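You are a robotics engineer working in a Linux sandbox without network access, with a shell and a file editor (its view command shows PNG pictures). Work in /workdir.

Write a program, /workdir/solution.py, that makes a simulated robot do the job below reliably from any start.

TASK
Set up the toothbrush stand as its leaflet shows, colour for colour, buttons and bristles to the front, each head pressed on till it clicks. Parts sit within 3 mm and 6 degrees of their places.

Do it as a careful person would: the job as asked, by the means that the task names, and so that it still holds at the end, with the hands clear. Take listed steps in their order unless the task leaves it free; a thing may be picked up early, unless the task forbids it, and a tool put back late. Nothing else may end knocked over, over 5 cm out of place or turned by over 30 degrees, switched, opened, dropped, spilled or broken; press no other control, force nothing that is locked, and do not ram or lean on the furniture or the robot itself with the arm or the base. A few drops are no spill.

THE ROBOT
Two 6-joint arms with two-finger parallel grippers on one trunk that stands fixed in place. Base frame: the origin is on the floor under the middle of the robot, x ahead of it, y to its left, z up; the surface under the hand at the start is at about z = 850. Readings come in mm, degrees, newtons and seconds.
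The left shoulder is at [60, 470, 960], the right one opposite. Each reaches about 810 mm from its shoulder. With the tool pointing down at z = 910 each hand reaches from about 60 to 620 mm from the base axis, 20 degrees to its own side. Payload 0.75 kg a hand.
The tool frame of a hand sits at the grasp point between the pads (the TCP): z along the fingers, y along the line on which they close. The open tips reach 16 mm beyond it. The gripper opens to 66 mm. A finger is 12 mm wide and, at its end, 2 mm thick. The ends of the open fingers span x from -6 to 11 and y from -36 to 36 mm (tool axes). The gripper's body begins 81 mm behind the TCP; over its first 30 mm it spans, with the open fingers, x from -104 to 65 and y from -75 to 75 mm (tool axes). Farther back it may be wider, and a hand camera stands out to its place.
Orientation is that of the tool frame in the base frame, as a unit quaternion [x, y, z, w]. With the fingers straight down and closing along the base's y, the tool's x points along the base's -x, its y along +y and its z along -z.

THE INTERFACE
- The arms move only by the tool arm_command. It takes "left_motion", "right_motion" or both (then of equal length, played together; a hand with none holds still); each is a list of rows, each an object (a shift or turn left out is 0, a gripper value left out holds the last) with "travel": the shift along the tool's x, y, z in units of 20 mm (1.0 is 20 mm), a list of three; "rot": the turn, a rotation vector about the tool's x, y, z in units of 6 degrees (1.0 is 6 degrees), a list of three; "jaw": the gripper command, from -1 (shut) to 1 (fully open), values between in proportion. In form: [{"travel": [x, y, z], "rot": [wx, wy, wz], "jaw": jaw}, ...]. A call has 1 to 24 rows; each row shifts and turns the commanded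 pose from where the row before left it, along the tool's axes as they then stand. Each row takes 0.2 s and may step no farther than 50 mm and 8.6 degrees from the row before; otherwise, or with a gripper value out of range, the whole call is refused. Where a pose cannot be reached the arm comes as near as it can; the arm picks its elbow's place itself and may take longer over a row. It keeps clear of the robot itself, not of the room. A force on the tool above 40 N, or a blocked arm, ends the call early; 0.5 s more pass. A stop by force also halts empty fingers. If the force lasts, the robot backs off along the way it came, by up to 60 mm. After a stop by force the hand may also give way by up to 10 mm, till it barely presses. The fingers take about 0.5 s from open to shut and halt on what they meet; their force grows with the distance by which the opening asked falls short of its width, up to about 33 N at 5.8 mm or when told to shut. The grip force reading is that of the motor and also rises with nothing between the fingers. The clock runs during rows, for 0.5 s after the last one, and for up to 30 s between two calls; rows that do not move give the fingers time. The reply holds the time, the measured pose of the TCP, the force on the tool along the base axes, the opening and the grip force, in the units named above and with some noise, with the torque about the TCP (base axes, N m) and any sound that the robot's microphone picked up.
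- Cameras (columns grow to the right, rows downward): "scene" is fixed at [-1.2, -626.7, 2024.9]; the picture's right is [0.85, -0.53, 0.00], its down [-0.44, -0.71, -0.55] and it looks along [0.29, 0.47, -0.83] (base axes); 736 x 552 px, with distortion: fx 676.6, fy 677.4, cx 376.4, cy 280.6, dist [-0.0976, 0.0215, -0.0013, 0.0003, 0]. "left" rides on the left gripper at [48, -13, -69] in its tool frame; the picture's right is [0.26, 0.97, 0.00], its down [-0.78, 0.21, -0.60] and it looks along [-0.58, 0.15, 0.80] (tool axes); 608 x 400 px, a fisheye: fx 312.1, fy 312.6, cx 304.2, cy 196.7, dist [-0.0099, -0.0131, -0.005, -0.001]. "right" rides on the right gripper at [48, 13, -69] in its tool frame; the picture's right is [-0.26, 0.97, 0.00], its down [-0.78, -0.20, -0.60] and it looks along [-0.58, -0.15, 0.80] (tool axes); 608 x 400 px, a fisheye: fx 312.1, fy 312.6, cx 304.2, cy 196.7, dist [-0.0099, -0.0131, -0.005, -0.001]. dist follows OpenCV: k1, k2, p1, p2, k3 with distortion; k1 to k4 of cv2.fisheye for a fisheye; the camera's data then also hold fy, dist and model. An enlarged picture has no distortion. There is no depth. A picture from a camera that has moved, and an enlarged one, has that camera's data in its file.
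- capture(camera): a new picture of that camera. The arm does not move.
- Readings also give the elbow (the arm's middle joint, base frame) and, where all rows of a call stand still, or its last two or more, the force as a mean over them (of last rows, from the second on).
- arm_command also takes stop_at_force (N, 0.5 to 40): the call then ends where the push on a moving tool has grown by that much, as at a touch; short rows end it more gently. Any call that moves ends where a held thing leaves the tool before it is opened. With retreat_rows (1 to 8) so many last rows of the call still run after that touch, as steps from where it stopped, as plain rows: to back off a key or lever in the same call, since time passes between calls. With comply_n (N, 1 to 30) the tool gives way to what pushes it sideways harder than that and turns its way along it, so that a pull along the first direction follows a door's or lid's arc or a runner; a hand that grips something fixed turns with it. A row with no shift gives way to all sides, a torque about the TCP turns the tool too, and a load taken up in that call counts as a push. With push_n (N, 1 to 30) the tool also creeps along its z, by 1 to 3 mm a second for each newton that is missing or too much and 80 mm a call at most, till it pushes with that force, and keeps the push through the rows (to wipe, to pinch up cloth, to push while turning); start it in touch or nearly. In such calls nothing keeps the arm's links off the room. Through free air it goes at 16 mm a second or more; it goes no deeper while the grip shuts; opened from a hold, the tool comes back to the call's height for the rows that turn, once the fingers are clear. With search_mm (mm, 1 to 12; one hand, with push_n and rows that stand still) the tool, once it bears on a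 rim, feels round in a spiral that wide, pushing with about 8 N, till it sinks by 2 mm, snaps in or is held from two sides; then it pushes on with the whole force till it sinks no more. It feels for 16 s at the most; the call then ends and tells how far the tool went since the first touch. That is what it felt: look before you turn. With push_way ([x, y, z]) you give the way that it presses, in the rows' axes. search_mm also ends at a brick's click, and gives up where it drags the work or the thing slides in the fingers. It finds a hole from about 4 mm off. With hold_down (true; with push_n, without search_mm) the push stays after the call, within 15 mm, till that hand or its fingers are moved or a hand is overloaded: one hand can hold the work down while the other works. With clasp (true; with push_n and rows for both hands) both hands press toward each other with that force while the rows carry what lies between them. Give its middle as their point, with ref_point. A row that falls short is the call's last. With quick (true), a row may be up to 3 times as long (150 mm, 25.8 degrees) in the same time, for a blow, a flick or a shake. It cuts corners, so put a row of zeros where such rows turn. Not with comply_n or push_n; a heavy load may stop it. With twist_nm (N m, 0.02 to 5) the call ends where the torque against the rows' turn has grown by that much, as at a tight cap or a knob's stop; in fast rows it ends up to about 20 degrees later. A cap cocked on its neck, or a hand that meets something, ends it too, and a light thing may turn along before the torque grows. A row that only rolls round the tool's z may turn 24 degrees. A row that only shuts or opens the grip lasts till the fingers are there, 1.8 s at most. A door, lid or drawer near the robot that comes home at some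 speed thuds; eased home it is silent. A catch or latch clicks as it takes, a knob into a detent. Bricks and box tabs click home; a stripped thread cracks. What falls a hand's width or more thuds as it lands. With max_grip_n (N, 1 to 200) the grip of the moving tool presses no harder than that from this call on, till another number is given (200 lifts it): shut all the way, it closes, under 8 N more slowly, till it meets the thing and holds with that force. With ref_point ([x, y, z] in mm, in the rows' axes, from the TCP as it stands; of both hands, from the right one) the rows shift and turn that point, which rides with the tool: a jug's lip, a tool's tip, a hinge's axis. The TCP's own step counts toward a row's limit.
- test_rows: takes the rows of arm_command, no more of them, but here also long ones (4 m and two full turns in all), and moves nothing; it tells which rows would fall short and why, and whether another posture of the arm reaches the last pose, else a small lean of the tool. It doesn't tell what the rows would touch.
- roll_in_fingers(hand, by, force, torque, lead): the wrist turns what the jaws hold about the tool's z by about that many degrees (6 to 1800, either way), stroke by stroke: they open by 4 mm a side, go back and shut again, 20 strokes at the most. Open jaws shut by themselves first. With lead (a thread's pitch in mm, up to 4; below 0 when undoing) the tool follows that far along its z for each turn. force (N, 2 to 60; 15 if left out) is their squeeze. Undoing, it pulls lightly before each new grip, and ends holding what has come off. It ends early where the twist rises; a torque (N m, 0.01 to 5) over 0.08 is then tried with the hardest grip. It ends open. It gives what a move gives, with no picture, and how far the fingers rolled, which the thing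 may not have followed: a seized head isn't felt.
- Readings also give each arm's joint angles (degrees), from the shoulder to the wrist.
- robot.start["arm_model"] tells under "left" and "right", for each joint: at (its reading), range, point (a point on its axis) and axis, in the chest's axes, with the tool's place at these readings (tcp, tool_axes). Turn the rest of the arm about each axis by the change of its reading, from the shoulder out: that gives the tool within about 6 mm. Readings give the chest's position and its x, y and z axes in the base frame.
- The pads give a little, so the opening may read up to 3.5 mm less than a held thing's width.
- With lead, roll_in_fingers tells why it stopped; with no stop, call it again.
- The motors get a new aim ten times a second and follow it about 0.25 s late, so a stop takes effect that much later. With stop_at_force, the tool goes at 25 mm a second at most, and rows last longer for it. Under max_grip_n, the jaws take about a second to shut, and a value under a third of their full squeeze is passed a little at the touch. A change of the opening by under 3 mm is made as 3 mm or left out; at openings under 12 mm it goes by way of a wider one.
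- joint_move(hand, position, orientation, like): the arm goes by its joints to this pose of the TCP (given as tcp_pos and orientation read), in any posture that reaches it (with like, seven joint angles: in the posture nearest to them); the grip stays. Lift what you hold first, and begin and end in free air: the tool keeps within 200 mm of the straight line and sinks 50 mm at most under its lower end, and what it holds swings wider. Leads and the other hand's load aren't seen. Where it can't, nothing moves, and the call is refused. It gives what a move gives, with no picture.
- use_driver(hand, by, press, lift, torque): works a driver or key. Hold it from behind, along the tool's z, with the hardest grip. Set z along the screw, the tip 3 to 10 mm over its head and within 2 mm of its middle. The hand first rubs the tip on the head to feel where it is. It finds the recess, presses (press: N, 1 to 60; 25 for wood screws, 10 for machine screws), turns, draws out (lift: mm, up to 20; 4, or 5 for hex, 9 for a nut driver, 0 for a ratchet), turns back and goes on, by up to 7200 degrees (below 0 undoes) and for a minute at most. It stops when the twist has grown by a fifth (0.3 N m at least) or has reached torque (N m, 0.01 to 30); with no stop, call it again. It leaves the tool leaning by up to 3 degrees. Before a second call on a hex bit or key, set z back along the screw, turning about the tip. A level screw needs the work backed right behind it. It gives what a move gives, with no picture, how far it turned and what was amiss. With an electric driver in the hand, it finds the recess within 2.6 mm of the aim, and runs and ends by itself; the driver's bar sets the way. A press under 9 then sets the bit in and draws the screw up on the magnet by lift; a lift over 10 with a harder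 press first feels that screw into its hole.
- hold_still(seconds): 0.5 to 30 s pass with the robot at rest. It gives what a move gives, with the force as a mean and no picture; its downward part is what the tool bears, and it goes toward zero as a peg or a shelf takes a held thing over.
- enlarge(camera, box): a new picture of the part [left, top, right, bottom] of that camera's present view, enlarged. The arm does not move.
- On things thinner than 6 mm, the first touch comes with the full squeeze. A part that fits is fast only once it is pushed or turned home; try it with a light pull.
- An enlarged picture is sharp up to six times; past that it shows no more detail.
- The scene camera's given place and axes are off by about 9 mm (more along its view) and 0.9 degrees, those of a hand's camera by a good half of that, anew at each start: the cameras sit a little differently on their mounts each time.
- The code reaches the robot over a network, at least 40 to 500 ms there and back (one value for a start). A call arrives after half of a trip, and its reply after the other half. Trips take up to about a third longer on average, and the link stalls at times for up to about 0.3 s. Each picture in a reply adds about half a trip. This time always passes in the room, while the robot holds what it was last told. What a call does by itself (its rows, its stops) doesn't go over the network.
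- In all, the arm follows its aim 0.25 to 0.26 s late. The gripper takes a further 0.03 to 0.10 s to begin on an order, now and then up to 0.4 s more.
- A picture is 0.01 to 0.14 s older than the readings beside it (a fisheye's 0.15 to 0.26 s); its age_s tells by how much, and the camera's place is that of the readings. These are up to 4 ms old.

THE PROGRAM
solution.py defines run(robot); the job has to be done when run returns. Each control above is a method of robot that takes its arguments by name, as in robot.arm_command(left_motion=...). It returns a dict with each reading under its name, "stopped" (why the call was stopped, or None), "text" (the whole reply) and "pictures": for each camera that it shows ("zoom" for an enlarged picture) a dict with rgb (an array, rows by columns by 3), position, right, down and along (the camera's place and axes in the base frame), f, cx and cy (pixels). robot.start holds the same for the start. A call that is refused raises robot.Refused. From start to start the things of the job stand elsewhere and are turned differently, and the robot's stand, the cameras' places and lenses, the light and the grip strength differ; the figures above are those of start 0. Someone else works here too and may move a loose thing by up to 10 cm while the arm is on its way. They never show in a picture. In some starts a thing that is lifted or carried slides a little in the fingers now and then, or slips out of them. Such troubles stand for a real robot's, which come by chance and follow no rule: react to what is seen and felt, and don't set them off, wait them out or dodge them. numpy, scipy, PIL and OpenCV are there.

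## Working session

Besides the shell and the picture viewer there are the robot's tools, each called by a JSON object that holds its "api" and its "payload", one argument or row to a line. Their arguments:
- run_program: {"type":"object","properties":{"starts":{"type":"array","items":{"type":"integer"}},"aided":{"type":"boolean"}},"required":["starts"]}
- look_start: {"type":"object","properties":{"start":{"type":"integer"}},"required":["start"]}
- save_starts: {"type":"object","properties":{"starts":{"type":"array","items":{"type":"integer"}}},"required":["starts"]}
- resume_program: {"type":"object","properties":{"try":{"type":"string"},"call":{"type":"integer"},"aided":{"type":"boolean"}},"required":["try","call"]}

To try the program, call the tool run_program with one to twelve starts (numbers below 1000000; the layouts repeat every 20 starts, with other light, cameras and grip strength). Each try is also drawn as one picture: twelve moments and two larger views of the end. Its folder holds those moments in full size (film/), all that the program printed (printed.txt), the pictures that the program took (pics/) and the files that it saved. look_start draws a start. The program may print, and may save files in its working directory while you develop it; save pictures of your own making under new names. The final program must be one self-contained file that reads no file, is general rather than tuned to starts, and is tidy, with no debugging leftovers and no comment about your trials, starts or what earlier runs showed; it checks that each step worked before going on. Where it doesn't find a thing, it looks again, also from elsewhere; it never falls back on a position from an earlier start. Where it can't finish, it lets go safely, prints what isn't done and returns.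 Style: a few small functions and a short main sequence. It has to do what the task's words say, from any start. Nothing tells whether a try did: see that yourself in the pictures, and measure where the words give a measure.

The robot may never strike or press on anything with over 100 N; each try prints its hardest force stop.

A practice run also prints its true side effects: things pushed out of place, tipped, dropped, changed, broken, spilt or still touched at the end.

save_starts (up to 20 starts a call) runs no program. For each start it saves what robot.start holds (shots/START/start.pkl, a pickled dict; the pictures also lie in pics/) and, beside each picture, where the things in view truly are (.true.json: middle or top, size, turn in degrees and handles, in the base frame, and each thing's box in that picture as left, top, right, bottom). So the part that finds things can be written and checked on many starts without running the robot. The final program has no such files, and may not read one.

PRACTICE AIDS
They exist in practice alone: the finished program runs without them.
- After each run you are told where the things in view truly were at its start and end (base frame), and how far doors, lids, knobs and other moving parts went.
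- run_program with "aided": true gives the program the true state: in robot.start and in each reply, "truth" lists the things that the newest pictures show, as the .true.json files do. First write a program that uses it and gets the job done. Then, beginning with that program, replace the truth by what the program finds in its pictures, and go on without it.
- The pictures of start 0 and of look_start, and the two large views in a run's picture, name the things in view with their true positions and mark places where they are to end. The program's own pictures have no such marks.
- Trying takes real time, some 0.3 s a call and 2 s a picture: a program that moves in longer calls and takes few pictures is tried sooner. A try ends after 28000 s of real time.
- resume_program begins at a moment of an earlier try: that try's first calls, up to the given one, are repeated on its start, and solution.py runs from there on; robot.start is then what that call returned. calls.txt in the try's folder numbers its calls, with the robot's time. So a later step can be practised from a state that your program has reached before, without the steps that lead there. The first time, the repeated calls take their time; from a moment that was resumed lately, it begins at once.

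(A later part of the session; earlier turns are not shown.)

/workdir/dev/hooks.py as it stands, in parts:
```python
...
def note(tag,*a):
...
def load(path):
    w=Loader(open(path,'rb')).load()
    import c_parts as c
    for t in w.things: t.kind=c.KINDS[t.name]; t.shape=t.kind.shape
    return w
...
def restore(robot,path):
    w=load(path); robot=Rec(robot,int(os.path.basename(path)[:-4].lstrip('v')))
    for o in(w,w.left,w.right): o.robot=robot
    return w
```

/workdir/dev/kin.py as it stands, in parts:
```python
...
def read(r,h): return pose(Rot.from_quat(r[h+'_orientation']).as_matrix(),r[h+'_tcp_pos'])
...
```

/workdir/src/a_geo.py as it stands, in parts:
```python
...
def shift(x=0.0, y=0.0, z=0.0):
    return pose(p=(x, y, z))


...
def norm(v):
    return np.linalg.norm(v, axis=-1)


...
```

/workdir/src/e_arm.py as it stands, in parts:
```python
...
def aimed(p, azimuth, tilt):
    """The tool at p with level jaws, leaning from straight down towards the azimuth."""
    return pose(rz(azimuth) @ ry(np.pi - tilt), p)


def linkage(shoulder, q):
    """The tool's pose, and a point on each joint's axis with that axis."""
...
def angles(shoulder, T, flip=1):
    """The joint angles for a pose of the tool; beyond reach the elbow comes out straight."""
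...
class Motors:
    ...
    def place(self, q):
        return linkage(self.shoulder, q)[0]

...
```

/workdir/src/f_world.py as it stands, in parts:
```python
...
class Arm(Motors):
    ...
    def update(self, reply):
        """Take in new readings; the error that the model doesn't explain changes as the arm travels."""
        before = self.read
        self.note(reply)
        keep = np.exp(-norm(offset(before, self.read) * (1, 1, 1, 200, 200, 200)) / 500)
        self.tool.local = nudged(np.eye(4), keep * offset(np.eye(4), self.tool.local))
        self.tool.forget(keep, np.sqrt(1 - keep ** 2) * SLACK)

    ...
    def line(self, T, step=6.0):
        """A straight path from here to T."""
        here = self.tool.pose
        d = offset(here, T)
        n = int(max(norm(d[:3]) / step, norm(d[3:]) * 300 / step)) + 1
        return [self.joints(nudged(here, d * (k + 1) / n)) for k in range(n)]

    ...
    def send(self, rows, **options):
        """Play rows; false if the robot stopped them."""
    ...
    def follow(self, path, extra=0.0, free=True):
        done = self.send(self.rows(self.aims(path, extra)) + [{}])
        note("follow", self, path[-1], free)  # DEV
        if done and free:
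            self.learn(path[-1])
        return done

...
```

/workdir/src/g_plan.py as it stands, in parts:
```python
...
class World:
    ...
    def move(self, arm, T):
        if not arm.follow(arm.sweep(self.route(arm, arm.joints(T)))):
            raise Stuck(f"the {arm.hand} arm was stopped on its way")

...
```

```bash
cd /workdir; grep -E " X |!!" runs/032_start4/log.txt | cut -d' ' -f3-
```

```text
spin1 [  4.7  58.3 -10.5] [53.5, 29.1, 0.0, 62.9, -4.7, 58.7, 10.6]
spin1 [  4.7  58.4 -10.5] [53.5, 29.1, 0.0, 62.9, -4.5, 58.8, 10.6]
spin1 [  4.7  58.5 -10.5] [53.4, 29.1, 0.0, 62.9, -4.6, 58.4, 10.5]
spin1 [  4.7  58.6 -10.5] [53.4, 29.1, 0.0, 62.9, -4.9, 58.9, 10.6]
spin1 [  4.7  58.7 -10.5] [53.4, 29.1, 0.0, 62.9, -4.8, 59.1, 10.7]
spin1 [  4.7  58.8 -10.5] [53.4, 29.1, 0.0, 62.8, -4.5, 59.1, 10.5]
spin1 [  4.7  58.9 -10.5] [53.4, 29.1, 0.0, 62.8, -4.6, 59.2, 10.6]
spin1 [  4.7  59.  -10.5] [53.4, 29.1, 0.0, 62.8, -4.6, 59.2, 10.6]
spin1 [  4.7  59.1 -10.5] [53.4, 29.1, 0.0, 62.7, -4.6, 59.4, 10.3]
spin1 [  4.7  59.2 -10.5] [53.4, 29.1, 0.0, 62.7, -4.5, 59.7, 10.6]
spin1 [  4.8  59.2 -10.5] [53.4, 29.1, 0.0, 62.6, -4.6, 59.7, 10.6]
spin1 [  4.9  59.2 -10.5] [53.4, 29.1, 0.0, 62.6, -4.9, 59.3, 10.4]
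spin1 [  5.   59.2 -10.5] [53.4, 29.1, 0.0, 62.6, -5.0, 59.6, 10.4]
spin1 [  5.1  59.2 -10.5] [53.4, 29.1, 0.0, 62.6, -5.1, 59.5, 10.5]
spin1 [  5.2  59.2 -10.5] [53.4, 29.1, 0.0, 62.6, -5.0, 59.7, 10.4]
spin1 [  5.3  59.2 -10.5] [53.4, 29.1, 0.0, 62.6, -5.2, 59.6, 10.4]
spin1 [  5.4  59.2 -10.5] [53.4, 29.1, 0.0, 62.5, -5.3, 59.8, 10.4]
spin1 [  5.5  59.2 -10.5] [53.4, 29.1, 0.0, 62.4, -5.3, 59.9, 10.5]
spin3 [  5.5  59.3 -10.5] [53.4, 29.1, 0.0, 62.4, -5.4, 59.7, 10.5]
spin3 [  5.5  59.4 -10.5] [53.4, 29.1, 0.0, 62.4, -5.4, 60.0, 10.5]
spin3 [  5.5  59.5 -10.5] [53.4, 29.1, 0.0, 62.5, -5.4, 59.7, 10.8]
spin3 [  5.5  59.6 -10.5] [53.4, 29.1, 0.0, 62.4, -5.5, 60.1, 10.6]
spin3 [  5.5  59.7 -10.5] [53.4, 29.1, 0.0, 62.4, -5.3, 60.3, 10.6]
spin3 [  5.5  59.8 -10.5] [53.4, 29.1, 0.0, 62.3, -5.4, 60.5, 10.9]
spin3 [  5.5  59.9 -10.5] [53.4, 29.1, 0.0, 62.3, -5.2, 60.5, 10.5]
spin3 [  5.5  60.  -10.5] [53.4, 29.1, 0.0, 62.4, -5.4, 60.2, 10.7]
spin3 [  5.5  60.1 -10.5] [53.4, 29.1, 0.0, 62.4, -5.4, 60.6, 10.7]
spin3 [  5.5  60.2 -10.5] [53.4, 29.1, 0.0, 62.2, -5.4, 61.0, 10.8]
spin3 [  5.6  60.2 -10.5] [53.4, 29.2, 0.0, 62.2, -5.6, 60.8, 10.8]
spin3 [  5.7  60.2 -10.5] [53.4, 29.2, 0.0, 62.2, -5.8, 61.0, 11.1]
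spin3 [  5.8  60.2 -10.5] [53.4, 29.2, 0.0, 62.2, -5.9, 61.1, 10.9]
spin3 [  5.9  60.2 -10.5] [53.4, 29.2, 0.0, 62.1, -6.0, 61.0, 10.8]
spin3 [  6.   60.2 -10.5] [53.4, 29.2, 0.0, 62.1, -5.9, 61.1, 10.8]
spin3 [  6.1  60.2 -10.5] [53.4, 29.2, 0.0, 62.1, -5.9, 61.0, 10.6]
spin3 [  6.2  60.2 -10.5] [53.4, 29.2, 0.0, 61.8, -6.1, 61.3, 10.8]
spin3 [  6.3  60.2 -10.5] [53.4, 29.2, 0.0, 61.9, -6.4, 61.1, 10.7]
waist [  6.3  60.3 -10.5] [53.4, 29.2, 0.0, 61.9, -6.2, 61.0, 10.4]
waist [  6.3  60.4 -10.5] [53.4, 29.2, 0.0, 61.9, -6.2, 61.0, 10.4]
waist [  6.3  60.5 -10.5] [53.4, 29.2, 0.0, 62.2, -6.2, 60.8, 10.4]
waist [  6.3  60.6 -10.5] [53.4, 29.2, 0.0, 62.2, -6.2, 60.7, 10.4]
waist [  6.3  60.7 -10.5] [53.3, 29.3, 0.0, 62.1, -6.1, 61.6, 10.4]
waist [  6.3  60.8 -10.5] [53.3, 29.3, 0.0, 62.0, -6.1, 61.7, 10.4]
waist [  6.3  60.9 -10.5] [53.3, 29.3, 0.0, 61.9, -6.1, 61.6, 10.4]
waist [  6.3  61.  -10.5] [53.3, 29.3, 0.0, 61.9, -6.2, 61.7, 10.4]
waist [  6.3  61.1 -10.5] [53.3, 29.3, 0.0, 61.9, -6.4, 61.8, 10.4]
waist [  6.3  61.2 -10.5] [53.4, 29.3, 0.0, 61.9, -6.4, 61.8, 10.4]
waist [  6.4  61.2 -10.5] [53.4, 29.3, 0.0, 61.8, -6.4, 61.8, 10.4]
waist [  6.5  61.2 -10.5] [53.4, 29.3, 0.0, 61.8, -6.5, 61.9, 10.4]
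waist [  6.6  61.2 -10.5] [53.4, 29.4, 0.0, 61.8, -6.6, 61.9, 10.3]
waist [  6.7  61.2 -10.5] [53.4, 29.4, 0.0, 61.8, -6.7, 61.9, 10.3]
waist [  6.8  61.2 -10.5] [53.4, 29.4, 0.0, 61.7, -6.9, 61.9, 10.3]
waist [  6.9  61.2 -10.5] [53.4, 29.4, 0.0, 61.7, -6.9, 62.2, 10.3]
waist [  7.   61.2 -10.5] [53.4, 29.4, 0.0, 61.6, -6.9, 62.1, 10.3]
waist [  7.1  61.2 -10.5] [53.4, 29.4, 0.0, 61.6, -7.1, 62.1, 10.3]
```

```bash
cd /workdir; export OMP_NUM_THREADS=1 OPENBLAS_NUM_THREADS=1; cat > tmp/q3.py <<'E'
import pickle,sys,time,numpy as np; sys.path[:0]=['/workdir/dev','/workdir/src']
from e_arm import *
np.set_printoptions(precision=2,suppress=True,linewidth=200)
D=pickle.load(open('/workdir/runs/029_start4/D.pkl','rb')); S=np.array([60,470,960.])
A=np.array([d[0] for d in D]); P=np.array([[-d[1][4],d[1][5]] for d in D])
TT=np.array([linkage(S,a)[0] for a in A]); p=TT[:,:3,3]
T,pt,x=linkage(S,A[30]); Ji=np.linalg.inv(np.c_[np.cross(x,T[:3,3]-pt),x].T)[3:5,:3]/DEG; print(Ji)
rng=np.random.default_rng(0)
for g in(.5,1,1.5,2,2.5,3):
    R=[]
    for k in range(8000):
        ph=rng.random(3)*g*(k>0); r=A[:,3:5]/DEG+((np.round((p+ph)/g)*g-ph-p)@Ji.T)-P
        r=np.diff(r,axis=0); R.append((norm(r.std(0)),r.std(0),ph))
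    print(g,R[0][1],min(R,key=lambda r:r[0]))
print(np.diff(A[:,3:5]/DEG-P,axis=0).std(0))
for pp,a,b in zip(p,A[:,3:5]/DEG,P): print(pp,b-a)
E
python tmp/q3.py
```

```text
[[-0.05 -0.03 -0.01]
 [ 0.09 -0.13  0.19]]
0.5 [0.16 0.18] (np.float64(0.22411770023841482), array([0.16, 0.16]), array([0.28, 0.41, 0.33]))
1 [0.16 0.21] (np.float64(0.22142170213251966), array([0.16, 0.15]), array([0.54, 0.54, 0.97]))
1.5 [0.17 0.21] (np.float64(0.23033688612234948), array([0.16, 0.17]), array([1.12, 1.31, 1.  ]))
2 [0.16 0.19] (np.float64(0.22301638417031075), array([0.16, 0.15]), array([1.64, 0.03, 1.46]))
2.5 [0.16 0.19] (np.float64(0.23555065596629243), array([0.16, 0.17]), array([2.49, 1.8 , 0.71]))
3 [0.16 0.27] (np.float64(0.24617237170306655), array([0.17, 0.18]), array([0.52, 0.4 , 1.97]))
[0.16 0.17]
[ 427.46   -1.8  1026.42] [-0.06  0.05]
[ 427.29   -1.55 1026.24] [-0.06 -0.05]
[ 427.13   -1.3  1026.06] [-0.06  0.35]
[ 426.96   -1.05 1025.88] [0.04 0.25]
[ 426.79   -0.81 1025.7 ] [0.04 0.15]
[ 426.63   -0.56 1025.52] [ 0.04 -0.05]
[ 426.46   -0.31 1025.34] [ 0.04 -0.15]
[ 426.29   -0.06 1025.16] [0.04 0.15]
[ 426.13    0.19 1024.99] [0.14 0.05]
[ 425.96    0.44 1024.81] [0.14 0.05]
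[ 425.79    0.69 1024.63] [-0.16 -0.05]
[ 425.62    0.94 1024.46] [-0.16  0.25]
[ 425.46    1.19 1024.28] [-0.16  0.15]
[ 425.29    1.44 1024.11] [-0.16  0.05]
[ 425.12    1.69 1023.93] [-0.16  0.45]
[ 424.95    1.94 1023.76] [-0.16  0.35]
[ 424.78    2.2  1023.59] [-0.16  0.25]
[ 424.61    2.45 1023.41] [-0.16  0.15]
[ 424.44    2.7  1023.24] [-0.06  0.45]
[ 424.27    2.95 1023.07] [-0.06  0.45]
[ 424.1    3.2 1022.9] [-0.06  0.25]
[ 423.93    3.45 1022.73] [-0.06  0.15]
[ 423.76    3.71 1022.56] [-0.06  0.35]
[ 423.59    3.96 1022.39] [-0.06  0.25]
[ 423.42    4.21 1022.22] [-0.06  0.15]
[ 423.25    4.47 1022.05] [0.04 0.25]
[ 423.08    4.72 1021.89] [0.04 0.25]
[ 422.91    4.97 1021.72] [0.04 0.15]
[ 422.74    5.23 1021.55] [0.04 0.45]
[ 422.56    5.48 1021.39] [0.14 0.35]
[ 422.81    5.66 1021.41] [0.04 0.25]
[ 423.06    5.84 1021.44] [-0.06  0.25]
[ 423.3     6.03 1021.46] [-0.16  0.25]
[ 423.55    6.21 1021.49] [-0.26  0.25]
[ 423.79    6.39 1021.52] [-0.36  0.25]
[ 424.04    6.57 1021.55] [-0.06  0.85]
[ 424.28    6.75 1021.57] [-0.06  1.05]
[ 424.53    6.94 1021.6 ] [-0.16  1.05]
[ 424.77    7.12 1021.63] [0.04 0.75]
[ 425.01    7.3  1021.66] [-0.06  0.75]
[ 425.26    7.48 1021.69] [-0.16  0.75]
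[ 425.5     7.66 1021.72] [-0.26  0.75]
[ 425.75    7.84 1021.75] [-0.36  0.75]
[ 425.99    8.03 1021.79] [-0.46  0.75]
[ 426.24    8.21 1021.82] [0.14 0.65]
[ 426.48    8.39 1021.85] [0.04 0.75]
[ 426.73    8.57 1021.89] [-0.06  0.75]
[ 426.97    8.75 1021.92] [-0.16  0.75]
[ 427.22    8.93 1021.95] [-0.26  0.75]
[ 427.46    9.11 1021.99] [-0.26  0.85]
[ 427.7     9.3  1022.03] [-0.36  0.85]
[ 427.95    9.48 1022.06] [-0.26  0.45]
[ 428.19    9.66 1022.1 ] [0.14 0.65]
[ 428.44    9.84 1022.14] [0.14 0.85]
[ 428.68   10.02 1022.17] [0.04 0.85]
[ 428.93   10.2  1022.21] [-0.06  0.85]
[ 429.17   10.38 1022.25] [-0.16  0.85]
[ 429.41   10.56 1022.29] [-0.26  0.85]
[ 429.66   10.74 1022.33] [-0.36  0.85]
[ 429.9    10.93 1022.37] [0.34 0.65]
```

```bash
cd /workdir; cat > solution.py <<'E'
import os; os.environ['OMP_NUM_THREADS']=os.environ['OPENBLAS_NUM_THREADS']='1'
import sys; sys.path[:0]=['/workdir/dev','/workdir/src']
import hooks,pickle
from i_base import *
def run(robot):
    w=hooks.restore(robot,'/workdir/runs/023_start4/st/91.pkl'); arm=w.left
    T=aimed((430,0,1010),-45*DEG,30*DEG); w.move(arm,T); a=arm.aim.copy(); D=[]
    E=np.eye(6)*DEG
    def jm(a):
        T=arm.place(a); like=np.insert(a/DEG*(-1,1,1,-1,1,-1),2,0).tolist()
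        r=w.robot.joint_move(hand='left', position=T[:3, 3].tolist(), like=like,orientation=Rotation.from_matrix(T[:3, :3]).as_quat().tolist())
        arm.update(r); arm.aim=a; return r
    for j,n in ((4,14),(3,14)):
        for k in range(n):
            a=a+E[j]*0.1; r=jm(a); note('X',a[3:]/DEG,arm.posture,r['clock'])
    print(r['text'][:300])
E
```

```text
(no output)
```

{"api": "resume_program", "payload": {
  "try": "023_start4",
  "call": 91
}}

```text
start 4: the program ran to its end; ended at 282 s after 30 calls; force stops 0; side effects: none; picture: runs/033_start4/film.png
truly, at the start (base frame, mm): toothbrush stand base middle [444.0, -1.0, 869.0], turned 111.0 degrees; brush holder bar middle [360.0, 281.0, 864.0], turned -89.0 degrees; white toothbrush handle middle [434.0, 273.0, 937.0], turned -64.0 degrees; blue ring middle [512.0, 206.0, 865.0], turned -89.0 degrees; bristle cover middle [397.0, -409.0, 867.0], turned -27.0 degrees; black toothbrush handle middle [436.0, 205.0, 937.0], turned -119.0 degrees; yellow ring middle [509.0, 342.0, 865.0], turned -89.0 degrees; bristle cover middle [545.0, -213.0, 867.0], turned -149.0 degrees; pink toothbrush handle middle [433.0, 341.0, 937.0], turned -79.0 degrees; green ring middle [510.0, 274.0, 865.0], turned -89.0 degrees; bristle cover middle [457.0, -405.0, 867.0], turned -172.0 degrees; rinse cup middle [453.0, -223.0, 895.0], turned -54.0 degrees; mint toothpaste tube middle [568.0, -333.0, 917.0], turned -144.0 degrees; purple floss box middle [496.0, -360.0, 879.0], turned 26.0 degrees; sonic brush head middle [373.0, -231.0, 893.0], turned -107.0 degrees; sonic brush head middle [376.0, -292.0, 893.0], turned -72.0 degrees
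truly, at the end (base frame, mm): toothbrush stand base middle [406.0, -13.0, 869.0], turned -86.0 degrees; brush holder bar middle [360.0, 281.0, 864.0], turned -89.0 degrees; white toothbrush handle middle [434.0, 273.0, 937.0], turned -64.0 degrees; blue ring middle [512.0, 206.0, 865.0], turned -89.0 degrees; bristle cover middle [397.0, -409.0, 867.0], turned -27.0 degrees; black toothbrush handle middle [436.0, 205.0, 937.0], turned -119.0 degrees; bristle cover middle [545.0, -213.0, 867.0], turned -149.0 degrees; pink toothbrush handle middle [433.0, 341.0, 937.0], turned -79.0 degrees; green ring middle [510.0, 274.0, 865.0], turned -89.0 degrees; bristle cover middle [457.0, -405.0, 867.0], turned -172.0 degrees; rinse cup middle [453.0, -223.0, 895.0], turned -54.0 degrees; mint toothpaste tube middle [568.0, -333.0, 917.0], turned -144.0 degrees; purple floss box middle [496.0, -360.0, 879.0], turned 26.0 degrees; sonic brush head middle [373.0, -231.0, 893.0], turned -107.0 degrees; sonic brush head middle [376.0, -292.0, 893.0], turned -72.0 degrees; sonic brush head middle [380.0, -352.0, 893.0], turned -47.0 degrees
clock: 282.0
left_tcp_pos: [427.5, 2.9, 1009.5]
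left_orientation: [0.37, 0.895, -0.089, 0.235]
left_force: [-1.4, 2.5, -1.9]
left_wrist_torque: [-0.09, -0.04, 0.02]
left_gripper_width: 66.1
left_gripper_force: 0.1
left_joint angles: [53.4, 29.3, 0.0, 62.3, -5.7, 59.8, 10.1]
left_elbow: [178.1, 309.8
```

```bash
cd /workdir; grep -E " X |!!" runs/033_start4/log.txt | cut -d' ' -f3-
```

```text
[  4.8  58.4 -10.2] [53.5, 29.3, 0.0, 62.4, -4.8, 59.0, 10.5] 252.3
[  4.8  58.5 -10.2] [53.5, 29.3, 0.0, 62.3, -4.8, 59.0, 10.5] 253.4
[  4.8  58.6 -10.2] [53.5, 29.3, 0.0, 62.3, -4.8, 59.0, 10.5] 254.5
[  4.8  58.7 -10.2] [53.5, 29.3, 0.0, 62.3, -4.8, 59.0, 10.5] 255.6
[  4.8  58.8 -10.2] [53.5, 29.3, 0.0, 62.2, -4.8, 59.0, 10.5] 256.7
[  4.8  58.9 -10.2] [53.5, 29.3, 0.0, 62.2, -4.8, 58.9, 10.5] 257.8
[  4.8  59.  -10.2] [53.5, 29.3, 0.0, 62.3, -4.8, 58.8, 10.5] 258.9
[  4.8  59.1 -10.2] [53.5, 29.3, 0.0, 62.3, -4.8, 58.8, 10.5] 260.0
[  4.8  59.2 -10.2] [53.5, 29.3, 0.0, 62.3, -4.8, 59.6, 10.5] 261.1
[  4.8  59.3 -10.2] [53.5, 29.3, 0.0, 62.3, -4.8, 59.6, 10.5] 262.2
[  4.8  59.4 -10.2] [53.5, 29.3, 0.0, 62.3, -4.8, 59.6, 10.5] 263.3
[  4.8  59.5 -10.2] [53.5, 29.3, 0.0, 62.2, -4.7, 59.6, 10.5] 264.4
[  4.8  59.6 -10.2] [53.5, 29.3, 0.0, 62.3, -4.7, 59.4, 10.5] 265.5
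[  4.8  59.7 -10.2] [53.5, 29.3, 0.0, 62.3, -4.8, 59.5, 10.5] 266.6
[  4.9  59.7 -10.2] [53.5, 29.3, 0.0, 62.3, -4.8, 59.5, 10.5] 267.6
[  5.   59.7 -10.2] [53.5, 29.3, 0.0, 62.3, -4.8, 59.5, 10.5] 268.7
[  5.1  59.7 -10.2] [53.5, 29.3, 0.0, 62.3, -4.8, 59.5, 10.5] 269.9
[  5.2  59.7 -10.2] [53.5, 29.3, 0.0, 62.3, -5.4, 59.9, 10.5] 271.0
[  5.3  59.7 -10.2] [53.5, 29.3, 0.0, 62.3, -5.4, 60.1, 10.5] 272.1
[  5.4  59.7 -10.2] [53.5, 29.3, 0.0, 62.3, -5.4, 60.1, 10.5] 273.2
[  5.5  59.7 -10.2] [53.5, 29.3, 0.0, 62.2, -5.4, 60.1, 10.5] 274.3
[  5.6  59.7 -10.2] [53.5, 29.3, 0.0, 62.2, -5.4, 60.1, 10.5] 275.4
[  5.7  59.7 -10.2] [53.5, 29.3, 0.0, 62.2, -5.4, 60.0, 10.1] 276.5
[  5.8  59.7 -10.2] [53.5, 29.3, 0.0, 62.2, -5.4, 60.0, 10.1] 277.6
[  5.9  59.7 -10.2] [53.4, 29.3, 0.0, 62.3, -5.7, 59.6, 10.1] 278.7
[  6.   59.7 -10.2] [53.4, 29.3, 0.0, 62.3, -5.7, 59.5, 10.1] 279.8
[  6.1  59.7 -10.2] [53.4, 29.3, 0.0, 62.3, -5.7, 59.6, 10.1] 280.9
[  6.2  59.7 -10.2] [53.4, 29.3, 0.0, 62.3, -5.7, 59.8, 10.1] 282.0
```

```bash
cd /workdir; cat > solution.py <<'E'
import os; os.environ['OMP_NUM_THREADS']=os.environ['OPENBLAS_NUM_THREADS']='1'
import sys; sys.path[:0]=['/workdir/dev','/workdir/src']
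import hooks,pickle
from i_base import *
def run(robot):
    w=hooks.restore(robot,'/workdir/runs/023_start4/st/91.pkl'); arm=w.left
    def slide(d,n=1):
        A=arm.place(arm.aim); p=arm.read[:3,3]
        arm.send([{'travel':(A[:3,:3].T@d/20/n).tolist()}]*n+[{}]); arm.aim=angles(arm.shoulder,shift(*d)@A); return arm.read[:3,3]-p
    for T in (aimed((430,0,1040),-45*DEG,40*DEG),aimed((430,60,1040),-10*DEG,55*DEG)):
        w.move(arm,shift(z=20)@T); arm.follow(arm.line(T))
        note('X','down',*[slide(np.array([0,0,-4.]),2) for k in range(10)])
        note('X','x',*[slide(np.array([1.,0,0])) for k in range(10)])
        note('X','y',*[slide(np.array([0,1.,0])) for k in range(10)])
        note('X','down',*[slide(np.array([0,0,-4.]),2) for k in range(5)])
E
```

```text
(no output)
```

{"api": "resume_program", "payload": {
  "try": "023_start4",
  "call": 91
}}

```text
start 4: the program ran to its end; ended at 357 s after 75 calls; force stops 0; side effects: none; picture: runs/034_start4/film.png
truly, at the start (base frame, mm): toothbrush stand base middle [444.0, -1.0, 869.0], turned 111.0 degrees; brush holder bar middle [360.0, 281.0, 864.0], turned -89.0 degrees; white toothbrush handle middle [434.0, 273.0, 937.0], turned -64.0 degrees; blue ring middle [512.0, 206.0, 865.0], turned -89.0 degrees; bristle cover middle [397.0, -409.0, 867.0], turned -27.0 degrees; black toothbrush handle middle [436.0, 205.0, 937.0], turned -119.0 degrees; yellow ring middle [509.0, 342.0, 865.0], turned -89.0 degrees; bristle cover middle [545.0, -213.0, 867.0], turned -149.0 degrees; pink toothbrush handle middle [433.0, 341.0, 937.0], turned -79.0 degrees; green ring middle [510.0, 274.0, 865.0], turned -89.0 degrees; bristle cover middle [457.0, -405.0, 867.0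], turned -172.0 degrees; rinse cup middle [453.0, -223.0, 895.0], turned -54.0 degrees; mint toothpaste tube middle [568.0, -333.0, 917.0], turned -144.0 degrees; purple floss box middle [496.0, -360.0, 879.0], turned 26.0 degrees; sonic brush head middle [373.0, -231.0, 893.0], turned -107.0 degrees; sonic brush head middle [376.0, -292.0, 893.0], turned -72.0 degrees
truly, at the end (base frame, mm): toothbrush stand base middle [406.0, -13.0, 869.0], turned -86.0 degrees; brush holder bar middle [360.0, 281.0, 864.0], turned -89.0 degrees; white toothbrush handle middle [434.0, 273.0, 937.0], turned -64.0 degrees; blue ring middle [512.0, 206.0, 865.0], turned -89.0 degrees; bristle cover middle [397.0, -409.0, 867.0], turned -27.0 degrees; black toothbrush handle middle [436.0, 205.0, 937.0], turned -119.0 degrees; yellow ring middle [509.0, 342.0, 865.0], turned -89.0 degrees; bristle cover middle [545.0, -213.0, 867.0], turned -149.0 degrees; pink toothbrush handle middle [433.0, 341.0, 937.0], turned -79.0 degrees; green ring middle [510.0, 274.0, 865.0], turned -89.0 degrees; bristle cover middle [457.0, -405.0, 867.0], turned -172.0 degrees; rinse cup middle [453.0, -223.0, 895.0], turned -54.0 degrees; mint toothpaste tube middle [568.0, -333.0, 917.0], turned -144.0 degrees; purple floss box middle [496.0, -360.0, 879.0], turned 26.0 degrees; sonic brush head middle [373.0, -231.0, 893.0], turned -107.0 degrees; sonic brush head middle [376.0, -292.0, 893.0], turned -72.0 degrees
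```

```bash
cd /workdir; grep -E " X |!!" runs/034_start4/log.txt | cut -d' ' -f3-
```

```text
down [-0.2 -0.5 -5.4] [-0.2 -0.4 -3.3] [ 0.3 -0.5 -3.5] [-0.6  0.7 -5.6] [-0.2 -0.1 -3.4] [ 0.5 -0.2 -4. ] [-0.4  0.5 -5.4] [ 0.2 -0.8 -1.8] [-0.4  0.4 -4.1] [-0.4  0.5 -3.9]
x [-0.1 -0.1 -2.4] [ 0.   0.  -0.2] [-0.1 -0.3 -2.3] [-0.2 -0.2 -0.3] [ 0.  -0.2 -1.4] [ 0.9 -0.4 -0.6] [ 0.6 -0.3  0.4] [ 1.4  0.6 -0.6] [ 1.1 -1.1  0.3] [ 1.4  1.  -0.5]
y [ 0.2 -0.1  0.2] [ 0.3  0.3 -0.1] [ 0.2 -0.1  0.1] [ 0.6  0.8 -1. ] [ 0.   0.2 -0.2] [ 0.2  1.  -1.8] [ 0.1  0.7 -0.9] [-0.1  1.8 -2.8] [ 0.3  0.4 -0.1] [-0.3  0.7 -2. ]
down [ 0.   0.3 -1.9] [ 0.3 -0.2  0. ] [ 0.1  0.  -2.3] [-0.4  0.7 -2.6] [ 0.2  0.3 -2.1]
down [-0.5  1.  -4.2] [ 0.2 -0.6 -3.2] [ 0.2 -0.2 -4.2] [-0.2  0.4 -4.4] [-0.2  0.4 -3.8] [-0.1  0.3 -4.2] [ 0.1 -0.5 -4.7] [-0.3  0.6 -2.3] [ 0.5 -0.8 -4.5] [-0.3  0.5 -4.3]
x [-0.2 -0.5 -1. ] [-0.1 -0.4 -1.8] [ 0.  -0.3 -0.1] [ 0.4 -0.2 -1.5] [ 0.9  0.9 -0.7] [ 0.5  0.1 -0.5] [ 1.   0.  -0.8] [ 0.8  0.2 -0.1] [1.7 0.1 0.7] [ 0.2 -0.2  0.1]
y [ 0.5  0.4 -0.2] [ 0.1 -0.5  0.1] [1.6 0.6 0.1] [-0.6  0.8 -1.6] [-0.3  0.7 -1. ] [ 0.2  1.5 -2. ] [ 0.2  0.4 -0.7] [ 0.2  1.2 -1.3] [-0.1  0.6 -0.8] [ 0.2  1.  -0.2]
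down [ 0.2  0.4 -1.3] [-0.1  1.1 -1.9] [ 0.3  0.8 -0.6] [ 0.1 -0.3 -0.9] [-0.2  0.5 -1.5]
```

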